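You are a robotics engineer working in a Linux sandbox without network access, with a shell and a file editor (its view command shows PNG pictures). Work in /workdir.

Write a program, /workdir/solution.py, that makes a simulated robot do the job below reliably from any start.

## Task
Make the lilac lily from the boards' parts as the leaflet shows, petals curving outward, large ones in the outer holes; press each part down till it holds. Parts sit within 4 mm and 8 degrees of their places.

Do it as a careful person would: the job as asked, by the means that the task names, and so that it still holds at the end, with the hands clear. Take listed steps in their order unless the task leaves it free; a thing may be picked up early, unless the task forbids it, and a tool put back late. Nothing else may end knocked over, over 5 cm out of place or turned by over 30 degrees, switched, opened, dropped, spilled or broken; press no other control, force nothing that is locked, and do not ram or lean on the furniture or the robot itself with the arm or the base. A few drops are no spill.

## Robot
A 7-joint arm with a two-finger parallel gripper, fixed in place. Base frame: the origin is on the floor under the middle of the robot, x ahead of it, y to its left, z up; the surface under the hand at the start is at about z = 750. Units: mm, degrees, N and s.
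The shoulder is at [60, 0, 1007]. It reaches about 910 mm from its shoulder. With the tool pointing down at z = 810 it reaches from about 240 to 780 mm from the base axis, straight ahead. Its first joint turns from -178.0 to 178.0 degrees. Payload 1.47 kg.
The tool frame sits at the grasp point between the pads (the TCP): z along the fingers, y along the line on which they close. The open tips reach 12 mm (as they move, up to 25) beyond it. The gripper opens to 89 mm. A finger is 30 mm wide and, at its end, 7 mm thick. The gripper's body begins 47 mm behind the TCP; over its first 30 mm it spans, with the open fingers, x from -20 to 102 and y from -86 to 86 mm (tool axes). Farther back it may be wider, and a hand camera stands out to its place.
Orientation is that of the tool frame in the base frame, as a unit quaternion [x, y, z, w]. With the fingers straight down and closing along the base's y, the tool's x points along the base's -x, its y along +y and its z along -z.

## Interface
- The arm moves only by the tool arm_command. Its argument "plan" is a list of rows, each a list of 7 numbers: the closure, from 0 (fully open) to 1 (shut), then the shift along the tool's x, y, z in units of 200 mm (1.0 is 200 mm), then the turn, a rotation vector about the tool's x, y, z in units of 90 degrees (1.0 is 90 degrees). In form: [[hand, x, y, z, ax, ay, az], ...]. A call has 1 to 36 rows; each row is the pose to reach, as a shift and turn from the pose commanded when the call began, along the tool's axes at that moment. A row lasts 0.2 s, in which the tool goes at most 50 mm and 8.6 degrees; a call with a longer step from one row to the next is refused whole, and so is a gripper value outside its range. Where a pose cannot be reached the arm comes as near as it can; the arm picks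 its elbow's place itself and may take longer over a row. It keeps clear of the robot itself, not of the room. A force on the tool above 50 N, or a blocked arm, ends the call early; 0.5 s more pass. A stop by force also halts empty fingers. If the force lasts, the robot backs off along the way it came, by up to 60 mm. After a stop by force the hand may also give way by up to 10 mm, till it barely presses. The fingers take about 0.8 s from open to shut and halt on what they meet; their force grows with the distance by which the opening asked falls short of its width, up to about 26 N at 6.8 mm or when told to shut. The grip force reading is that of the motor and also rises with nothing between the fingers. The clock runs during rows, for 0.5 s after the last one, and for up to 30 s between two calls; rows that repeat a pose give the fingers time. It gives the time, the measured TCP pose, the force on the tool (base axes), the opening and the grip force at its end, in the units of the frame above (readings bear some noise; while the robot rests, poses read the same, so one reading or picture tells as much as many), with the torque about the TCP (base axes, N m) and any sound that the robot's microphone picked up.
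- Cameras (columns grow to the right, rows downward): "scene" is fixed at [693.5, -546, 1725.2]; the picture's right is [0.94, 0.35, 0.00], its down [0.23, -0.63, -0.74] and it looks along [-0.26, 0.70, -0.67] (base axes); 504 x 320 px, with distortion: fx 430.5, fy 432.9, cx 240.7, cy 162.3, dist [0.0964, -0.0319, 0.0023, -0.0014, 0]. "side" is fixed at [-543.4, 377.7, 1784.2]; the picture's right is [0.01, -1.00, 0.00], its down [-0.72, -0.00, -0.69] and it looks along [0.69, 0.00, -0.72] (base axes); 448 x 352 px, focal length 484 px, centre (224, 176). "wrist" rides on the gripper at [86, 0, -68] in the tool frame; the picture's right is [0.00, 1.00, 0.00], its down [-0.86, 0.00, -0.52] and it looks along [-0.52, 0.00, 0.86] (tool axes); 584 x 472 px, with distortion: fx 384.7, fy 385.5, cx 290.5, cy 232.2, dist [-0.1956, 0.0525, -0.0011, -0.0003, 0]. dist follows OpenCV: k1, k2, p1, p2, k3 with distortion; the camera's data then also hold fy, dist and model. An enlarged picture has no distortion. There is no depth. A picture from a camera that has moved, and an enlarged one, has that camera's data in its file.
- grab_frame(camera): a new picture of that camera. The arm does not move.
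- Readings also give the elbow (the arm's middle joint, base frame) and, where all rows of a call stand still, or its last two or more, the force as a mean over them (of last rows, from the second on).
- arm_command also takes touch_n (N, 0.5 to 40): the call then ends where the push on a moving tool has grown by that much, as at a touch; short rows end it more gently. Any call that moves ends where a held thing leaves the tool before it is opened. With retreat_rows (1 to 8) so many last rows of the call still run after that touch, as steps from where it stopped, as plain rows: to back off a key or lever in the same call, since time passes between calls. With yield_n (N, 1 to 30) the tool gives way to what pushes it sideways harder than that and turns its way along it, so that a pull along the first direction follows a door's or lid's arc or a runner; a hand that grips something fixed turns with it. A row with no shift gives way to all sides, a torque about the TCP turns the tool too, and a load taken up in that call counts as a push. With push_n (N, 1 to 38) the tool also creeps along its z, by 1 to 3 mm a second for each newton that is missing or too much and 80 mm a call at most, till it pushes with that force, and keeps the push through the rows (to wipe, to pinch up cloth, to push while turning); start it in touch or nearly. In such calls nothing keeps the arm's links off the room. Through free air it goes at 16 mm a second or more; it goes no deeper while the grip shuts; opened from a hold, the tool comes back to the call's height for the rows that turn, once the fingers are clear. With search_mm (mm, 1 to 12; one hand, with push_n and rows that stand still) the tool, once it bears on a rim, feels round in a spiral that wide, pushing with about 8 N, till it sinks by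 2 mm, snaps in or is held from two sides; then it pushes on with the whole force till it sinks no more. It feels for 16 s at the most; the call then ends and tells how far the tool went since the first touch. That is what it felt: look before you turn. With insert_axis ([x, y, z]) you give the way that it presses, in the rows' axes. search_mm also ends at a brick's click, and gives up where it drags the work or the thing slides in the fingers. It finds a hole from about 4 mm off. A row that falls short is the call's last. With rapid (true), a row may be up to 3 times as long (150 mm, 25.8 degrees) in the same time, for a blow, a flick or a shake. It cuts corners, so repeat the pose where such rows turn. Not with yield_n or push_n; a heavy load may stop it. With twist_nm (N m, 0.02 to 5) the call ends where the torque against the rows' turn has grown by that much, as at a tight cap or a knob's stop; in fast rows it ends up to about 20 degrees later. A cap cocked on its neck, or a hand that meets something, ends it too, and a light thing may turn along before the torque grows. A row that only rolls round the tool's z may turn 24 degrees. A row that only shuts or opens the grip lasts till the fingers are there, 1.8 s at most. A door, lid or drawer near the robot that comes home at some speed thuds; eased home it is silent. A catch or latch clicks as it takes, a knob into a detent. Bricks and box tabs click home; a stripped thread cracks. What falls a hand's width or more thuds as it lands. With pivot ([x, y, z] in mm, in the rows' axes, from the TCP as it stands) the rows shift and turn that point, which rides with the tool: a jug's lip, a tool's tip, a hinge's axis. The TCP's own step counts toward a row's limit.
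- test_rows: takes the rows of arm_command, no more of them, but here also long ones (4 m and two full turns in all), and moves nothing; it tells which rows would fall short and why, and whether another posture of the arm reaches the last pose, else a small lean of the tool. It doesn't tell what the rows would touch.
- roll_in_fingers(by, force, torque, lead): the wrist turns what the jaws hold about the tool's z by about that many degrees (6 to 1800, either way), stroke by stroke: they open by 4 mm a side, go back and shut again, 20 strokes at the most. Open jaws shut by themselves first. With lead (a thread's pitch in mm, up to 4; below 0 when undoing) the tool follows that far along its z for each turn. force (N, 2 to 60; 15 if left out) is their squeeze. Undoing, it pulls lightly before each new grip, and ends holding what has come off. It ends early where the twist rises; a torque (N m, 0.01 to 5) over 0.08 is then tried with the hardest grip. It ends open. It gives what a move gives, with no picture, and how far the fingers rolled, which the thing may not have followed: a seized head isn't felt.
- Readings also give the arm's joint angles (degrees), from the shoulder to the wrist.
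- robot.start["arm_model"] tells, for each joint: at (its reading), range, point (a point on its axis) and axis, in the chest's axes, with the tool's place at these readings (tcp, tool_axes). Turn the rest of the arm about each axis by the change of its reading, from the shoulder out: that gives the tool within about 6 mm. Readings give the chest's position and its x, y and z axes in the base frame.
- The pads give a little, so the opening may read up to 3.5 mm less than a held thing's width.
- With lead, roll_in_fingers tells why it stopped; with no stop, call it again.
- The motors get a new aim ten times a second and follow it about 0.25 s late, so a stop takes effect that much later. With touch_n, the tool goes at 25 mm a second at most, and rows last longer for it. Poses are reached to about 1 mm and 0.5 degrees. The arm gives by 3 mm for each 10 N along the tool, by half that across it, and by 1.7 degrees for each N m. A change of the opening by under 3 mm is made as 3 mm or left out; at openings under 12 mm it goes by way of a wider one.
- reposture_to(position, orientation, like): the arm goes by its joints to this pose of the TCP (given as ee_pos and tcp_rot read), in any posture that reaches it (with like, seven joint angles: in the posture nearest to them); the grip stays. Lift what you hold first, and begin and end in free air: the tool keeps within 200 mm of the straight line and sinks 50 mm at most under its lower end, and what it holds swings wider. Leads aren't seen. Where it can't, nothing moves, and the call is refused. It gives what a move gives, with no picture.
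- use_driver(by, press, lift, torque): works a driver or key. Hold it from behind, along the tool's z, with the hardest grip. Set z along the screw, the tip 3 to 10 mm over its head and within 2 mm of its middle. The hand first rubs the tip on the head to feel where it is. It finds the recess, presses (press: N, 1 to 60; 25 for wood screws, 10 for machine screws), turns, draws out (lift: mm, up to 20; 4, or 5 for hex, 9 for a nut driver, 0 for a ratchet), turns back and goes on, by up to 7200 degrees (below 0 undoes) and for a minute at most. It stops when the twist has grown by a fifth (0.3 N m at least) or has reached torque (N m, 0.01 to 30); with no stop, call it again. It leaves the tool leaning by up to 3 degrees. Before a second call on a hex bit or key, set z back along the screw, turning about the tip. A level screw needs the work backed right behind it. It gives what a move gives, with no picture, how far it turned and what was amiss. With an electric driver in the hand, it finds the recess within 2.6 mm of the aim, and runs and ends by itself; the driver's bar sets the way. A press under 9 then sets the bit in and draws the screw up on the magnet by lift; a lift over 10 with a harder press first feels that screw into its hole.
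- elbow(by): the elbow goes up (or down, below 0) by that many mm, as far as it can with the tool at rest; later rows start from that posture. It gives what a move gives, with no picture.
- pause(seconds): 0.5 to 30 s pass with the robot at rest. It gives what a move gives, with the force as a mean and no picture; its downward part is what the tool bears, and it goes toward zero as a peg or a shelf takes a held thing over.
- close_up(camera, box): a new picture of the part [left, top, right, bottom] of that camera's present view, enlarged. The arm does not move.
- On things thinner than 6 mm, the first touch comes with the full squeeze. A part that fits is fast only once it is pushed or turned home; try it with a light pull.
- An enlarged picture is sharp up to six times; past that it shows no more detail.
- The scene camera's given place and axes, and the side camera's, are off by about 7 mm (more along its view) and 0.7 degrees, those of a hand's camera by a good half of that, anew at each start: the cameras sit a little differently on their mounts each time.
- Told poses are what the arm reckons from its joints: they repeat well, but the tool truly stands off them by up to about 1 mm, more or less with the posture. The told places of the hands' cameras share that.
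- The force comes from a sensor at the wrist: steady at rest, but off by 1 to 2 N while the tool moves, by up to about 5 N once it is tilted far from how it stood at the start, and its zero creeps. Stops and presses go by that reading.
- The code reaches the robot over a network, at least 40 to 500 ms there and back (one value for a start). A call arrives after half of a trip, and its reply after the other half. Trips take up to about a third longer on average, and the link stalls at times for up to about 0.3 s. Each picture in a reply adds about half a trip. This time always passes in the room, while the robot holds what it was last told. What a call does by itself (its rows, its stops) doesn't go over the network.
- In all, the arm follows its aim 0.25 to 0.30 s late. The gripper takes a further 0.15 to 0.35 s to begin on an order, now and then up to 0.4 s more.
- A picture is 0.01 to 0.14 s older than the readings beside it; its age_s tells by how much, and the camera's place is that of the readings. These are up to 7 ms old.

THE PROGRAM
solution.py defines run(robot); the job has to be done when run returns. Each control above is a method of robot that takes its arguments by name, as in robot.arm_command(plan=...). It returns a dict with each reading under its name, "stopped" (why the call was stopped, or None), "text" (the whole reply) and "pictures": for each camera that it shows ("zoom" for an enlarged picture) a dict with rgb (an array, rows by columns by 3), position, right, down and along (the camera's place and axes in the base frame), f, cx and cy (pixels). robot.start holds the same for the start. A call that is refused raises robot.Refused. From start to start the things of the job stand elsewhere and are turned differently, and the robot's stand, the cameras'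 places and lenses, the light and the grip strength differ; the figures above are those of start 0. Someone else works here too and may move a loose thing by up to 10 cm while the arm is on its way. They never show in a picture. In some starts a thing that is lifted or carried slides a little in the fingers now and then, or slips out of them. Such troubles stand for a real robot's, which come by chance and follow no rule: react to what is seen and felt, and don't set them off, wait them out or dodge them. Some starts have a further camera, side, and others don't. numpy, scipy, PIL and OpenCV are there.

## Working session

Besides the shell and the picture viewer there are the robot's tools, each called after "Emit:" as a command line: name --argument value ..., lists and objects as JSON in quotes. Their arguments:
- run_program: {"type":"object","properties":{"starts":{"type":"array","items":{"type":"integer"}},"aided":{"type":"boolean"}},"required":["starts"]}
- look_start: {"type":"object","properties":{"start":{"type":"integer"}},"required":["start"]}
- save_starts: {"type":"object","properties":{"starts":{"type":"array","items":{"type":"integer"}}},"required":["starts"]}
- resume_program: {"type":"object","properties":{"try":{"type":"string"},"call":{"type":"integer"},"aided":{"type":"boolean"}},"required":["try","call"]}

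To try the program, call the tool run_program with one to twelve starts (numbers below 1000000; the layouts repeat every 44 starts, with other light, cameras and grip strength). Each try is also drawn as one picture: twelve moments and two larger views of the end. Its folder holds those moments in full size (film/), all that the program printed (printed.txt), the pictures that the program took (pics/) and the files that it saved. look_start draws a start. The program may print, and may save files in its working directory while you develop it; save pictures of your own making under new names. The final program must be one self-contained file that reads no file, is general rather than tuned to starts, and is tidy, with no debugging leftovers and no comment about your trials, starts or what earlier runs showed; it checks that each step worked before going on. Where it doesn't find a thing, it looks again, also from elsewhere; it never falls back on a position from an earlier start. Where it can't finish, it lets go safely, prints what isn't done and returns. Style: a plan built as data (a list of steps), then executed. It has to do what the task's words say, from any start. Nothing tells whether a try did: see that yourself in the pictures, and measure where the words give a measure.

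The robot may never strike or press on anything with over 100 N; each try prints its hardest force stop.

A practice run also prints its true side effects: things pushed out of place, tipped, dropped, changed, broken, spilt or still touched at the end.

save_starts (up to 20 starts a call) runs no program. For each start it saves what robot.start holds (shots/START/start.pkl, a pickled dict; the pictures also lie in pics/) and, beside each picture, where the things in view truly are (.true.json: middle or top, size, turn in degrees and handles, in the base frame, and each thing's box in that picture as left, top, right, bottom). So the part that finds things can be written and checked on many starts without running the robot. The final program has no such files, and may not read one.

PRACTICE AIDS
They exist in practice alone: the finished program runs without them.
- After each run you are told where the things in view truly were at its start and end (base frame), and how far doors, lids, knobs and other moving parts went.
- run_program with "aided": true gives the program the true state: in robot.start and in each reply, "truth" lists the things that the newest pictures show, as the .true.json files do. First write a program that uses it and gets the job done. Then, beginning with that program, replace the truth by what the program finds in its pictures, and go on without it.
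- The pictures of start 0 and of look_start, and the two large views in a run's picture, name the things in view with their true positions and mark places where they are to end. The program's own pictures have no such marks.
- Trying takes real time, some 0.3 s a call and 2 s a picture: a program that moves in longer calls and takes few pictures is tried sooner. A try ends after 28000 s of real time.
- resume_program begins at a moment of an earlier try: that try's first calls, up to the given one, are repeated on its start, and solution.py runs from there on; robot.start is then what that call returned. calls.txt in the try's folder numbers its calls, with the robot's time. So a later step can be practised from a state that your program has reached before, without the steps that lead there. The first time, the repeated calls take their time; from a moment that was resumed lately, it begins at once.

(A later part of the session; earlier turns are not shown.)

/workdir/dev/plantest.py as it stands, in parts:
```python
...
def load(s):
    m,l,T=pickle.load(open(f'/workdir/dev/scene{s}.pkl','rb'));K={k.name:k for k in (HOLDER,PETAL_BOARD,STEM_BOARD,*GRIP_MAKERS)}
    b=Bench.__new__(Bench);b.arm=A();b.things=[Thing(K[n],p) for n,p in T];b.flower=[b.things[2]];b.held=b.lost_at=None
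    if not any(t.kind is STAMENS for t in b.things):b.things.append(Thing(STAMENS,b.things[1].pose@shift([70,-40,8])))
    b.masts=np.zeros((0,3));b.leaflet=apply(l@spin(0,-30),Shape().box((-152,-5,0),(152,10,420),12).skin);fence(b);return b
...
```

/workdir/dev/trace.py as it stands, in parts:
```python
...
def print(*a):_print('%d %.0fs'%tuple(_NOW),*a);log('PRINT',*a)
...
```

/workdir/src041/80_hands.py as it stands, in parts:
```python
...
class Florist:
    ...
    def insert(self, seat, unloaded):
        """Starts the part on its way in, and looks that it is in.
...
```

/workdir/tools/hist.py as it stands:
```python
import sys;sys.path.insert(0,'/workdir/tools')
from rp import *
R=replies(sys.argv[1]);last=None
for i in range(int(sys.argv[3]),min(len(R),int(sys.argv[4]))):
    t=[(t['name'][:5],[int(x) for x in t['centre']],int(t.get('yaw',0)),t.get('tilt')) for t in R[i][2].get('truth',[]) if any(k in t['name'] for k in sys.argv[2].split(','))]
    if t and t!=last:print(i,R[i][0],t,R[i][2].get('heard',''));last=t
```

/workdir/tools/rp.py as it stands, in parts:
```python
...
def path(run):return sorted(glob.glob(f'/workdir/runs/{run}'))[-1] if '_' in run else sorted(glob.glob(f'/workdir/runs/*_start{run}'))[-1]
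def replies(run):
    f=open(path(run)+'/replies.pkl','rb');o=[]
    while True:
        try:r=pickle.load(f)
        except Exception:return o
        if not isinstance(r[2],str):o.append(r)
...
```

```bash
cd /workdir && f(){ python tools/lg.py "$@" | grep -v recognise | cut -c1-200; }; python tools/hist.py 041_start139 'petal board' 0 700 | tail; f 041_start186 628 642; f 041_start111 765 792;  f 036_start66 741 768; f 041_start92 725 733
```

```text
0 start [('petal', [278, 464, 763], -46, 0)] 
166 arm_command [('petal', [278, 465, 763], -46, 0)] 
254 arm_command [('petal', [278, 464, 763], -46, 0)] 
289 arm_command [('petal', [308, 490, 763], -55, 0)] 
290 arm_command [('petal', [306, 488, 763], -55, 0)] 
291 arm_command [('petal', [305, 487, 763], -55, 0)] 
319 arm_command [('petal', [306, 485, 763], -55, 0)] 
335 arm_command [('petal', [306, 483, 763], -55, 0)] 
410 arm_command [('petal', [305, 483, 763], -55, 0)] 
601 arm_command [('petal', [306, 482, 763], -55, 0)] 
628 fit misfit 0.61 [0.2 -1.9 -0.3 1.3 0.5 -3.6] small err[-0.2 -0.4 -0.1] tilt 1/0 yaw -168/-168
628 < misfit 0.39 small err[0.2 1.3 0.4] tilt 0/0 yaw -165/-168
628 < add_fast True [0 0 0 0 0 -0] up [0 0 100]
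628 < carry_out ======== small None cpu 4.6
628 < choose_pick stamen bunch@[401 -316 759] cost 30/0 up [-0.5 -0.2 100] hold [0 0 104] z [0 0 -100] w 19 open 34 tilt 0
633 fit pick_up 0.00 [0 0 0 0 0 0] stamen bunch err[4.6 21.8 0.5] tilt 0/2 yaw -80/-89
633 > look_again (array([401.7, -317.2, 823.4]),)
636 . swing [-51.2 -4 -7.3 122.9 14.1 61.4 84.8] dq 68 dt 2.9 off 12
641 < find_again stem board err[0.1 1.2 -0.1] tilt 0/0 yaw -89/-89
641 fit find_parts 0.09 [-0.3 -7.7 5.7 -9.7 -2.6 -0.4] stamen bunch err[4.9 12.2 6.4] tilt 10/2 yaw -80/-89
641 PRINT stamen bunch: it was not where it had been seen
641 < choose_pick stamen bunch@[397 -338 760] cost 31/0 up [2 1.9 100] hold [0 0 104] z [0 0 -100] w 20 open 34 tilt 2
765 < find_again holder err[-0.6 0.7 0.1] tilt 0/0 yaw 2/35
765 fit misfit 0.76 [-0.3 0.4 0.6 -0.1 0.5 1.8] large err[-1 -0.1 0.6] tilt 1/0 yaw -54/-54
765 < misfit 0.19 large err[-0.5 -0.7 0.1] tilt 0/0 yaw -56/-54
765 fit misfit 0.83 [-0.1 -0.2 0.5 0.1 -0.3 0] large err[-0.1 0 0.7] tilt 0/0 yaw 64/64
765 < misfit 0.08 large err[-0.1 0.1 0.2] tilt 0/0 yaw 64/64
765 fit misfit 0.81 [0.2 -0.1 0.1 -0.1 0 0.5] large err[-0.7 0.7 0.5] tilt 0/0 yaw -175/-175
765 < misfit 0.05 large err[-0.9 0.8 0.4] tilt 0/0 yaw -176/-175
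765 fit misfit 0.63 [0.1 -0.1 1.2 0.5 0 -0.6] small err[-1.5 0.4 1.1] tilt 1/0 yaw -116/-116
765 < misfit 0.17 small err[-1.6 0.5 -0.1] tilt 0/0 yaw -116/-116
765 fit misfit 0.76 [-0.1 0.3 0.4 -0.7 -0.2 0.7] small err[-0.6 -0.3 0.1] tilt 1/0 yaw 5/5
765 < misfit 0.10 small err[-0.5 -0.5 -0.2] tilt 0/0 yaw 4/5
765 fit misfit 0.75 [-0.3 -0.3 1.1 0.8 0.3 0.3] small err[-0.8 0.9 1] tilt 1/0 yaw 125/125
765 < misfit 0.17 small err[-0.5 1.1 -0.1] tilt 0/0 yaw 124/125
765 < review 10 in flower
765 < add_fast True [0 0 0 0 0 0] up [0 0 100]
765 < carry_out ======== small None cpu 13.1
765 < choose_pick stamen bunch@[366 -441 759] cost 27/0 up [-0.2 0.2 100] hold [0 0 104] z [0 0 -100] w 20 open 34 tilt 0
770 fit pick_up 0.01 [0.2 0.2 -0.2 -1 1.2 0] stamen bunch err[12.3 1.2 0.7] tilt 1/2 yaw -85/-85
770 > look_again (array([366.4, -441.7, 823.9]),)
778 < find_again stem board err[0.2 2 0.4] tilt 0/0 yaw -85/-85
778 fit find_parts 0.34 [-7.4 3.2 -1.1 -1.5 5.1 -1.6] stamen bunch err[3.9 4.1 -0.3] tilt 7/2 yaw -86/-85
778 PRINT stamen bunch: it was not where it had been seen
778 < choose_pick stamen bunch@[352 -441 759] cost 25/0 up [3.5 -10 99] hold [0 0 104] z [0 0 -100] w 19 open 34 tilt 7
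782 fit pick_up 0.35 [-2.5 -0.5 -0.4 -1.4 -3.1 -2.1] stamen bunch err[2 3.4 -0.8] tilt 5/2 yaw -89/-85
792 in_hand 0.54 stamen bunch err[1 1 -1.9] tilt 3/2 yaw -90/-85
792 < check_hold [5.4 0.7 1.7 0.5 -3.2 0.9]
741 fit misfit 0.72 [-0.6 -1.5 -0.2 -0.5 0.9 -4.1] small err[-1.6 -1.1 0.8] tilt 1/0 yaw 179/-180
741 < misfit 0.42 small err[-0.3 0.5 1] tilt 0/0 yaw -177/-180
741 < add_fast True [0 0 0 0 0 -0] up [0 0 100]
741 < carry_out ======== small None cpu 7.3
741 < choose_pick stamen bunch@[785 19 760] cost 33/0 up [-0.2 1.3 100] hold [-3.2 -0.9 104] z [25 6.7 -96] w 19 open 34 tilt 15
746 fit pick_up 0.61 [3.8 -5.1 -0.3 0.9 0.7 1.1] stamen bunch err[-1.5 0.8 1] tilt 2/2 yaw -33/-28
746 > look_again (array([784.8, 18.6, 824.2]),)
754 < find_again stem board err[-0.2 0 0] tilt 0/0 yaw -29/-29
754 PRINT stamen bunch: it was not where it had been seen
754 < choose_pick stamen bunch@[787 15 760] cost 34/0 up [-3.7 2 99] hold [-3.2 0.9 104] z [25 -6.7 -96] w 19 open 34 tilt 13
758 fit pick_up 0.60 [0.1 0.3 0.2 -0.3 -0.4 -0.1] stamen bunch err[-1.3 0.3 1.2] tilt 2/2 yaw -33/-28
768 in_hand 0.51 sc 0.99 stamen bunch err[-0.6 1 1.2] tilt 1/2 yaw -38/-29
732 < find_again holder err[-0.7 0.1 -0.4] tilt 0/0 yaw 1/133
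732 fit misfit 0.85 [-0.1 0.5 0.6 0.1 -0.2 0] large err[0 0 0.9] tilt 0/0 yaw 94/94
732 < misfit 0.11 large err[0.1 -0.5 0.3] tilt 0/0 yaw 94/94
732 fit misfit 0.84 [0.5 -0.3 0.3 -0.2 -0.5 0.2] large err[-0.1 -0.9 0.2] tilt 0/0 yaw -146/-146
732 < misfit 0.10 large err[-0.8 -0.6 -0.1] tilt 0/0 yaw -146/-146
732 fit misfit 0.72 [0.4 0 0.1 -0.2 0.2 -0.9] large err[-0.7 -1 0.4] tilt 0/0 yaw -27/-27
732 < misfit 0.09 large err[-1.2 -0.9 0.4] tilt 0/0 yaw -26/-27
732 fit misfit 0.90 [-3.9 2.7 3.9 4 8.1 -2.8] small err[-6.3 2.4 2.7] tilt 9/0 yaw -89/-86
732 < misfit 0.95 small err[-1.1 -0.6 -0.3] tilt 0/0 yaw -86/-86
732 fit misfit 0.66 [0.2 0.3 0.4 -0.3 0.5 0.1] small err[-0.3 -0.9 0.4] tilt 1/0 yaw 34/33
732 < misfit 0.08 small err[-0.4 -1.2 -0] tilt 0/0 yaw 34/33
732 fit misfit 0.86 [-0.4 -0.1 0.6 0.8 0.4 -0.8] small err[0 -0.1 0.1] tilt 1/0 yaw 153/153
732 < misfit 0.12 small err[0.6 -0.1 -0.3] tilt 0/0 yaw 154/153
732 < review 11 in flower
733 PRINT The lily is complete.
```

```bash
cd /workdir && grep -h 'arm was blocked' runs/0[34]*/log.txt | cut -c1-260 | head; python tools/hist.py 041_start100 'small lily' 622 704 | cut -c1-200 | head -40; cat dev/misfit.py; python - <<'E'
import sys;sys.path.insert(0,'tools')
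from rp import *
R=replies('041_start116');print(R[431][2]['text'][:500]);print(R[0][2].keys())
E
```

```text
 431  492.3   . rows 1 {} [ 43.7 456.4 897.7] F [-1.5 -0.4  0.9] w 88.90 0.50  stopped in row 1: the arm was blocked (arm near the robot's  
622 reposture_to [('small', [130, 689, 755], -77, 79), ('small', [473, 449, 1034], -5, 3), ('small', [445, 411, 961], 113, 0)] 
624 close_up [('small', [130, 689, 755], -77, 79), ('small', [473, 450, 1034], -5, 3), ('small', [445, 411, 961], 113, 0)] 
626 arm_command [('small', [130, 689, 755], -77, 79), ('small', [473, 448, 989], -4, 3), ('small', [445, 411, 961], 113, 0)] 
630 arm_command [('small', [130, 689, 755], -77, 79), ('small', [472, 448, 990], -3, 3), ('small', [445, 411, 961], 113, 0)] 
631 arm_command [('small', [130, 689, 755], -77, 79), ('small', [472, 448, 970], -3, 2), ('small', [444, 410, 961], 113, 0)] 
632 close_up [('small', [130, 689, 755], -77, 79), ('small', [472, 448, 969], -3, 2), ('small', [444, 410, 961], 113, 0)] 
633 close_up [('small', [130, 689, 755], -77, 79), ('small', [471, 448, 969], -3, 2), ('small', [444, 410, 961], 113, 0)] 
635 arm_command [('small', [130, 689, 755], -77, 79), ('small', [473, 448, 962], -3, 2), ('small', [445, 411, 961], 113, 0)] 
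636 arm_command [('small', [130, 689, 755], -77, 79), ('small', [474, 449, 959], -3, 3), ('small', [446, 411, 961], 113, 0)] 
637 arm_command [('small', [130, 689, 755], -77, 79), ('small', [473, 449, 960], -3, 3), ('small', [445, 410, 961], 113, 0)] 
639 arm_command [('small', [130, 689, 755], -77, 79), ('small', [473, 448, 960], -3, 3), ('small', [445, 410, 961], 113, 0)] 
640 arm_command [('small', [130, 689, 755], -77, 79), ('small', [472, 448, 960], -3, 3), ('small', [445, 410, 961], 113, 0)] 
641 arm_command [('small', [130, 689, 755], -77, 79), ('small', [474, 450, 959], -3, 4), ('small', [446, 411, 961], 113, 1)] 
642 arm_command [('small', [130, 689, 755], -77, 79), ('small', [474, 449, 959], -3, 3), ('small', [446, 411, 961], 113, 0)] 
643 arm_command [('small', [130, 689, 755], -77, 79), ('small', [473, 449, 959], -3, 3), ('small', [445, 410, 961], 113, 0)] 
644 arm_command [('small', [130, 689, 755], -77, 79), ('small', [473, 448, 960], -3, 3), ('small', [445, 410, 961], 113, 0)] 
645 arm_command [('small', [130, 689, 755], -77, 79), ('small', [473, 449, 960], -3, 3), ('small', [445, 410, 961], 113, 0)] 
646 arm_command [('small', [130, 689, 755], -77, 79), ('small', [473, 447, 963], -3, 3), ('small', [445, 410, 961], 113, 0)] 
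647 arm_command [('small', [130, 689, 755], -77, 79), ('small', [473, 447, 1011], -3, 3), ('small', [445, 411, 961], 113, 0)] 
650 reposture_to [('small', [130, 689, 755], -77, 79), ('small', [473, 446, 1034], -4, 3), ('small', [445, 411, 961], 113, 0)] 
651 close_up [('small', [130, 689, 755], -77, 79), ('small', [473, 446, 1035], -4, 3), ('small', [445, 411, 961], 113, 0)] 
652 close_up [('small', [130, 689, 755], -77, 79), ('small', [473, 446, 1035], -3, 3), ('small', [445, 411, 961], 113, 0)] 
654 arm_command [('small', [130, 689, 755], -77, 79), ('small', [472, 448, 988], -2, 3), ('small', [445, 411, 961], 113, 0)] 
656 close_up [('small', [130, 689, 755], -77, 79), ('small', [472, 448, 989], -2, 3), ('small', [445, 411, 961], 113, 0)] 
658 arm_command [('small', [130, 689, 755], -77, 79), ('small', [473, 446, 989], -2, 3), ('small', [445, 411, 961], 113, 0)] 
659 arm_command [('small', [130, 689, 755], -77, 79), ('small', [472, 448, 974], -2, 3), ('small', [445, 410, 961], 113, 0)] 
660 close_up [('small', [130, 689, 755], -77, 79), ('small', [472, 448, 975], -2, 3), ('small', [445, 410, 961], 113, 0)] 
661 close_up [('small', [130, 689, 755], -77, 79), ('small', [473, 448, 975], -2, 3), ('small', [445, 410, 961], 113, 0)] 
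662 close_up [('small', [130, 689, 755], -77, 79), ('small', [473, 448, 976], -2, 3), ('small', [445, 410, 961], 113, 0)] 
663 arm_command [('small', [130, 689, 755], -77, 79), ('small', [473, 448, 962], -2, 3), ('small', [445, 410, 961], 113, 0)] 
664 arm_command [('small', [130, 689, 755], -77, 79), ('small', [474, 449, 959], -2, 3), ('small', [446, 411, 961], 113, 0)] 
665 arm_command [('small', [130, 689, 755], -77, 79), ('small', [473, 448, 960], -2, 3), ('small', [445, 410, 961], 113, 0)] 
669 arm_command [('small', [130, 689, 755], -77, 79), ('small', [474, 449, 959], -3, 4), ('small', [447, 411, 961], 113, 1)] 
670 arm_command [('small', [130, 689, 755], -77, 79), ('small', [474, 449, 959], -3, 3), ('small', [446, 411, 961], 113, 0)] 
671 arm_command [('small', [130, 689, 755], -77, 79), ('small', [473, 448, 959], -3, 3), ('small', [445, 410, 961], 113, 0)] 
672 arm_command [('small', [130, 689, 755], -77, 79), ('small', [473, 448, 960], -3, 3), ('small', [445, 410, 961], 113, 0)] 
674 arm_command [('small', [130, 689, 755], -77, 79), ('small', [472, 448, 964], -3, 3), ('small', [445, 410, 961], 113, 0)] 
675 arm_command [('small', [130, 689, 755], -77, 79), ('small', [473, 447, 1010], -3, 3), ('small', [445, 411, 961], 113, 0)] 
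678 reposture_to [('small', [130, 689, 755], -77, 79), ('small', [472, 445, 1034], -1, 4), ('small', [445, 411, 961], 113, 0)] 
682 arm_command [('small', [130, 689, 755], -77, 79), ('small', [472, 448, 989], -2, 3), ('small', [445, 411, 961], 113, 0)] 
exec(open('/workdir/dev/holds.py').read())
def ideal(b,p):
    c=b.the(CALYX);st=step_of(p.kind)
    p.pose=min((Seat(c,spot,spin(2,yaw)).pose for spot,yaw in st.places),key=lambda P:length((P-p.pose)[:3,3]))
def show(b,p,V):
    seen=Thing(p.kind,p.pose);f=Fit([seen],V,[t for t in b.things if t is not p]);m=f.solve()
    return '%.2f/%3d/%2.0f/%.0f=%.2f'%(m,f.matched,turn_between(seen.pose,p.pose),length(seen.middle-p.middle),b.misfit(p,V))
for d in sorted(glob.glob('/workdir/runs/'+sys.argv[1][1:])):
    run=d.split('/')[-1];R,S=RS(run)
    C=[j for j in range(len(R)) if R[j][0]=='close_up'][-5:]
    b=bench_at(run,C[-1]);V=[view_at(R,S,j) for j in C]
    for p in b.petals():ideal(b,p)
    print(run.ljust(12),'  '.join(show(b,p,V) for p in b.petals()));o=[]
    for i,(n,k,r) in enumerate(R):
        if 'snap' in str(r.get('heard')):
            b=bench_at(run,i);p=b.held
            if p.kind not in BLADES:continue
            j=next(j for j in range(i,len(R)) if R[j][0]=='close_up' and R[j-1][2].get('gripper_force',9)<3)
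            b.things.append(p);b.flower.append(p)
            for q in b.petals():ideal(b,q)
            o.append(show(b,p,views_for(R,S,j+2,p)))
    print('     quick  ','  '.join(o))
time_s: 492.3
ee_pos: [43.7, 456.4, 897.7]
tcp_rot: [-0.199, 0.876, -0.008, 0.439]
ft_force: [-1.5, -0.4, 0.9]
wrist_torque: [-0.02, -0.02, 0.03]
gripper_width: 88.9
gripper_force: 0.5
joint angles: [107.8, 11.8, 6.4, 124.1, -55.6, 71.9, -59.2]
elbow: [20.0, 104.1, 1283.2]
joints allow a turn about the tool's z of: [50.0, -110.0]
chest position: [-0.3, -0.1, 1006.8]
chest axes: [[1.0, 0.0, 0.0001], [0.0, 1.0, 0.0], [-0.0001, 0.0, 1.0]]
stops so far: 1
stopped in row 1: the arm was blocked (arm n
dict_keys(['stopped', 'text', 'time_s', 'ee_pos', 'tcp_rot', 'ft_force', 'wrist_torque', 'gripper_width', 'gripper_force', 'joint angles', 'elbow', 'chest position', 'chest axes', 'truth', 'pictures', 'arm_model'])
```

```bash
cd /workdir && python - <<'E'
import sys;sys.path.insert(0,'tools')
from rp import *
R=replies('041_start116');print(R[431][2]['stopped'])
E
grep -h 'refused reposture' runs/03[1256]*/log.txt runs/041*/log.txt | sed 's/ \+/ /g' | sed 's/.*nothing moved//' | awk '{print}' | cut -c1-110 | sort -u -t']' -k1,1 | head -70; python tools/ov.py 3 0.8 041_start116:426-428
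```

```text
stopped in row 1: the arm was blocked (arm near the robot's body); the commanded pose is now the measured one
 [ -0.2 32.3 6.7 109.8 74.3 72.1 -146. ] from [28.9 27.9 -1.6 86.1 12.9 68.7 74.3]
 [ -4.4 -38.4 -0.5 130.8 8.7 40.2 164. ] from [ 42.8 -23.5 1.4 154. -31.9 47.5 -86.4]
 [ 0.4 -5. 13.9 98.1 -28.7 87.6 -88.5] from [ 41.8 -2.1 3. 135.8 30.7 33.3 112.1]
 [ 104.3 25.4 1.7 114.3 -104.3 60.3 -166.8] from [70.2 40.4 1.4 81. -1.2 58.8 76.4]
 [ 16.3 27.6 -2. 64.3 39.4 83.2 -33.7] from [ 88.8 10.8 5.7 114.9 -90.5 41.1 -111.6]
 [ 16.5 -1.2 -10.9 127. 109.2 43. 32. ] from [ 56.1 0. 10.6 89.9 0. 90.1 -116.2]
 [ 17.6 13.2 3.5 132. -120.5 40.7 -46. ] from [ 74.5 16.1 9.6 126.5 -63.4 21.5 89.6]
 [ 24.3 0.3 4.6 146.4 -133.4 34.9 -40.7] from [ 63.8 10.3 5.9 136.5 -73.6 4. 77.9]
 [ 25.5 -1.9 31.7 147.3 -65.8 56.9 -76. ] from [ 32.6 19.1 0.2 116.8 -38.4 51.7 117.5]
 [ 26. 17.9 0.9 126.2 72.2 67. 4. ] from [ 53.2 27.2 -3.7 85.8 -6.6 87.6 159. ]
 [ 26.3 30.2 -1.4 50.2 0.8 99.9 -10. ] from [ -12.4 -3.8 24.7 131.2 -67.8 13.1 -170.1]
 [ 27.1 19.4 0.6 93.6 -91.6 47.4 -116.4] from [ 82.6 17. -0.1 91.1 -28.3 80.6 110.7]
 [ 28.3 7.7 -4.2 129.5 76.1 56.6 20. ] from [ 48.3 28.3 1.7 97.1 -5.4 74.7 170.4]
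 [ 28.6 -4.7 -0.5 131.8 76.5 59. 12.6] from [ 43.7 32. -10.2 94.5 -6.9 89.5 162. ]
 [ 28.8 7.9 -0. 122.9 99.3 35.5 58. ] from [ 1.7 54.4 -1. 56.8 29.5 77.5 -105.7]
 [ 31.1 24. -2.5 60.4 -4.9 75.3 -154. ] from [ 56.1 15.1 5.2 109.1 8.5 53.3 113.6]
 [ 32.7 -24.9 1.6 126.9 -12.6 50.1 -153.8] from [ 55.7 4.6 7.5 123.9 27.8 58.1 68.4]
 [ 33.3 -2.4 -2.4 117.7 79.4 11.4 107.3] from [ 76.7 18.8 4.6 103.8 -86.7 36.6 -59.7]
 [ 34.4 -13.4 -67.6 153.1 130.7 28.6 -6. ] from [ 24.4 -1.8 -26. 115.5 64.8 60.2 -75.4]
 [ 34.5 -4.2 -7.8 146.8 66.8 60.2 14. ] from [ 79. 30.8 -44.7 106.2 17.5 81.2 164.8]
 [ 35.8 4.5 -4.3 93.6 26.2 55. 122. ] from [ 58.9 -10.5 2.8 123.7 -30.9 37.9 -110.2]
 [ 40. 4.2 8.3 137.9 -80.6 19.5 -11.3] from [ 23.2 17.9 17.3 127.4 -48.4 10.7 51.4]
 [ 40.7 17.4 0.9 60.2 -8. 69.4 -152. ] from [ 57.9 7. -0.6 123. 11.1 45.4 131.1]
 [ 40.8 -8.4 30.8 149.8 -124.7 35.4 -62. ] from [ 71.1 28.4 -6.3 104.6 -38.8 47.5 105.2]
 [ 41. -13.2 9.3 110.3 -22.7 63.4 -125.7] from [ 68.7 4.2 2.1 125.9 31.8 45.7 88.8]
 [ 41.2 16.9 34.6 159.1 -102.3 93.1 -158.1] from [-38.7 18.1 -0.7 66.8 0.1 95. -79.5]
 [ 42.9 -1.1 48.4 149.5 -119.6 40. -46. ] from [ 63.9 1. -4. 111.6 -7.4 74.9 164.1]
 [ 42.9 6.7 1.8 138.2 -50.4 74.6 -42. ] from [ 63.9 -12. -34.8 157.2 -72.3 17.9 89. ]
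 [ 43. 27.3 -2. 42. -10.9 85.3 -130. ] from [ 50.1 8.2 4.4 111.7 13.4 49.9 105.5]
 [ 44.1 26. -0.8 45.1 -29. 89.7 -92. ] from [ 64.9 21.6 -0.9 103.7 28.7 47. 100.8]
 [ 44.1 5.3 5.3 141.5 -103.5 19.5 18.6] from [ 63.8 10.3 5.9 136.5 -73.6 4. 77.9]
 [ 48.4 35. -3.6 42.1 -10.6 111. -60.1] from [26.6 9.5 1.5 89.4 11.4 61.6 98.9]
 [ 48.4 8.4 18.4 134.9 -72.5 61. -64. ] from [ 56.3 27.8 1.8 105.2 -43. 59.4 122.5]
 [ 5.9 -2.7 5.1 130.1 89.7 39.8 77. ] from [ 73.6 6.1 1.3 93. 29.2 66.6 -67.7]
 [ 50.5 -10.8 -6.1 112.7 41.1 78.1 -16.5] from [ 95.5 25.4 -0.2 109.3 -32.9 79.7 146.8]
 [ 52.5 4.6 12.3 132.6 -62.8 70.5 -48. ] from [ 40.9 12.5 8.5 132.5 -61.5 14.3 79.5]
 [ 52.9 22.4 -3.9 64. -29.5 96.7 -86.1] from [ 70.1 -1.1 -4.8 137.8 21.2 21.6 142.1]
 [ 56.4 20.4 -2.8 122.2 -50.6 26.9 34. ] from [ 34.9 9.3 1.8 117.1 36.1 60.1 -111.9]
 [ 56.7 -9.5 -0.6 148.5 -112.8 28.4 -74. ] from [ 23.2 17.9 17.3 127.4 -48.4 10.7 51.4]
 [ 56.9 52.1 -1.7 78.7 -51. 87.9 136. ] from [ 55.7 13.2 2.7 121.6 -43.8 79.6 -39.6]
 [ 57.1 3.2 -1.9 97.5 -24.3 58.8 -127.1] from [ 71. 23.2 3.9 100.3 29.4 58.4 89. ]
 [ 60. -0.2 2.2 137. -63.9 60.4 -76. ] from [ 46.2 5.2 -1.7 141.3 -59.8 13.6 82.1]
 [ 60.2 10.7 3.8 131.2 -58.4 69.8 -56. ] from [ 58.8 19.7 -0.2 118.6 -50. 40.7 107.4]
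 [ 60.3 18.7 0.8 122.3 73.6 55.8 12. ] from [ 80.1 10.2 8.7 134.8 84.3 8.7 -99.3]
 [ 61.8 -5.5 8.1 151.1 -152.7 25.2 -40. ] from [ 59.7 19.8 3.7 121.4 -60.8 20.9 87.2]
 [ 62. 3.7 9.6 138.9 -77.9 70.6 -76. ] from [ 44.4 31.8 -11.3 94.9 -6.4 89.3 161.6]
 [ 64.6 17.4 -3.1 124.1 77.7 54.6 16. ] from [ 64.5 10.8 25.2 135.7 77.1 5.6 -93.2]
 [ 64.7 11.3 -1.8 130.6 -137.9 22.2 -44. ] from [ 66.7 39.9 0.9 91.2 -41.9 26.3 65.9]
 [ 65.3 -2.6 59. 152.3 -59.3 83.6 140.8] from [ 29.5 12.9 90.2 146.3 -69.5 87.7 145.5]
 [ 66.2 2.4 3.6 133.9 -69.5 56.1 -78. ] from [ 20.5 18.5 20.1 126.8 -49.9 11.7 52.7]
 [ 67.5 -4.1 7.8 145.2 -131. 21.1 -72. ] from [ 53.5 16.7 6.5 111.9 -41.6 34.3 72.8]
 [ 69.4 -6.7 -2.2 154.2 -62. 71.2 -16. ] from [ 68.7 -3.1 -23. 150.3 -90.2 8.5 101.4]
 [ 70.1 3.3 -4. 136.8 -69.9 66.1 -68. ] from [ 33.8 18.2 -1.1 118.9 -42.7 50.1 117.3]
 [ 72.9 21.8 -2. 119.3 -60.6 78.4 -60. ] from [ 58.6 17.8 -0.2 123.3 -51.4 24.7 86.3]
 [ 73.7 -2.4 -4.3 147.6 -140.1 21.3 -58. ] from [ 84.8 11. 1.5 100.1 -31. 73.1 103.5]
 [ 75. 6.7 -5.2 138. -134.6 27.9 -44. ] from [ 84.6 28.9 -2.4 102.9 -36.9 61.9 124. ]
 [ 75.6 38.7 -4.4 85.5 -94.7 47.3 24.4] from [ 86.3 67.3 -6.4 38.2 -25.9 73.2 91.7]
 [ 75.9 16.4 -6.4 127.4 -66.1 66.7 -76. ] from [ 48.8 25.7 -2.5 102.4 -21.4 74.8 142.8]
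 [ 76.8 13.3 3.2 129.5 -67.1 63.8 -78. ] from [ 56.8 38.2 -2.7 84. -16.8 83.7 148.1]
 [ 78.5 3. -5.6 144.4 -52.1 76.4 -62. ] from [ 29.8 8.9 -1.3 133.2 -52.2 36.3 108.5]
 [ 79.3 2.9 -16.2 136.9 -61.7 71.2 -76. ] from [ 49. 28.7 -19.3 98.8 0.5 86.4 164.2]
 [ 84. 9.6 1.2 134. -106.9 37.5 -72. ] from [ 92.2 22.2 -3.2 114.8 -45. 60.5 129.2]
 [ 85.3 -2.5 -5.1 141.2 -131.6 28.4 -66. ] from [ 86.5 26.6 3.8 108.6 -50.7 37.3 96.2]
 [ 86. 20.3 -3. 110.9 72.5 23.7 -18.1] from [ 99.9 33.1 -6.4 98.5 -35.2 76.4 136.4]
 [ 86.2 14.4 10.2 124.4 -78. 70.9 128.9] from [ 75.5 -0.4 4.2 143.7 -26.2 24.9 -119.4]
 [ 86.7 16.2 9. 114.4 -63.8 71.4 -60. ] from [ 55.5 21.9 24.3 123.1 -69.9 11.7 70.3]
 [ 87. 0.3 11. 129.2 -78.8 69.5 134.4] from [ 80.8 15.7 5.4 117. 0.3 67. 5. ]
 [ 87. 21.3 7.9 117.6 -66.5 67.8 -60. ] from [ 81.1 20.9 5.6 121.9 -62.5 10.9 73.8]
 [ 88.8 11.7 -3.6 122.5 -71.4 60.3 -32. ] from [ 62.7 19. 7.8 124.6 -55.3 11.9 66. ]
 [ 89.2 33.8 1. 99.5 -70.5 58. -92. ] from [ 63.7 33. -3.4 74.1 28.5 52.4 -56.4]
```

View /workdir/runs/041_start116/film.png

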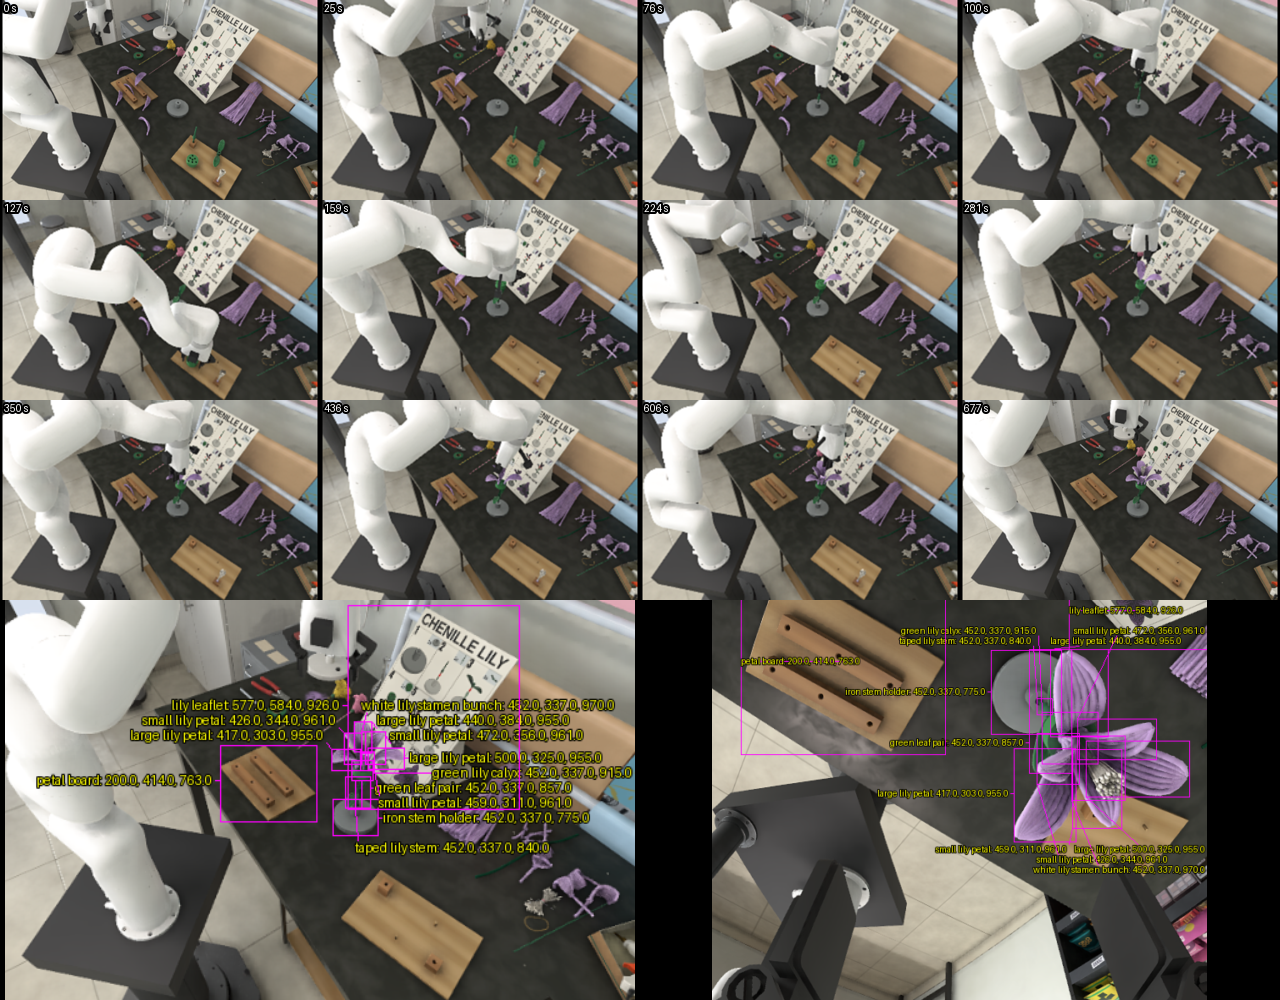

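```bash
cd /workdir; python - <<'E'
import pickle,numpy as np,cv2
ims=[]
for s in (116,28,100,0):
    st=pickle.load(open(f'shots/{s}/start.pkl','rb'));P=st['pictures'];print(s,{c:np.round(P[c]['position']) for c in P})
    ims.append(np.hstack([cv2.resize(P[c]['rgb'],(504,330)) for c in ('scene','side','wrist')]))
cv2.imwrite('view/m.png',np.vstack(ims)[...,::-1])
E
```

```text
116 {'scene': array([ 475., -348., 1577.]), 'wrist': array([ -15.,  439., 1114.]), 'side': array([1086.,  425., 1427.])}
28 {'scene': array([-270.,  409., 1578.]), 'wrist': array([ 304.,  -23., 1161.]), 'side': array([-921.,  554., 1955.])}
100 {'scene': array([-245.,  500., 1534.]), 'wrist': array([ 293.,  145., 1103.]), 'side': array([-797.,  643., 2021.])}
0 {'scene': array([ 694., -546., 1725.]), 'wrist': array([ 186.,  365., 1072.]), 'side': array([-543.,  378., 1784.])}
```

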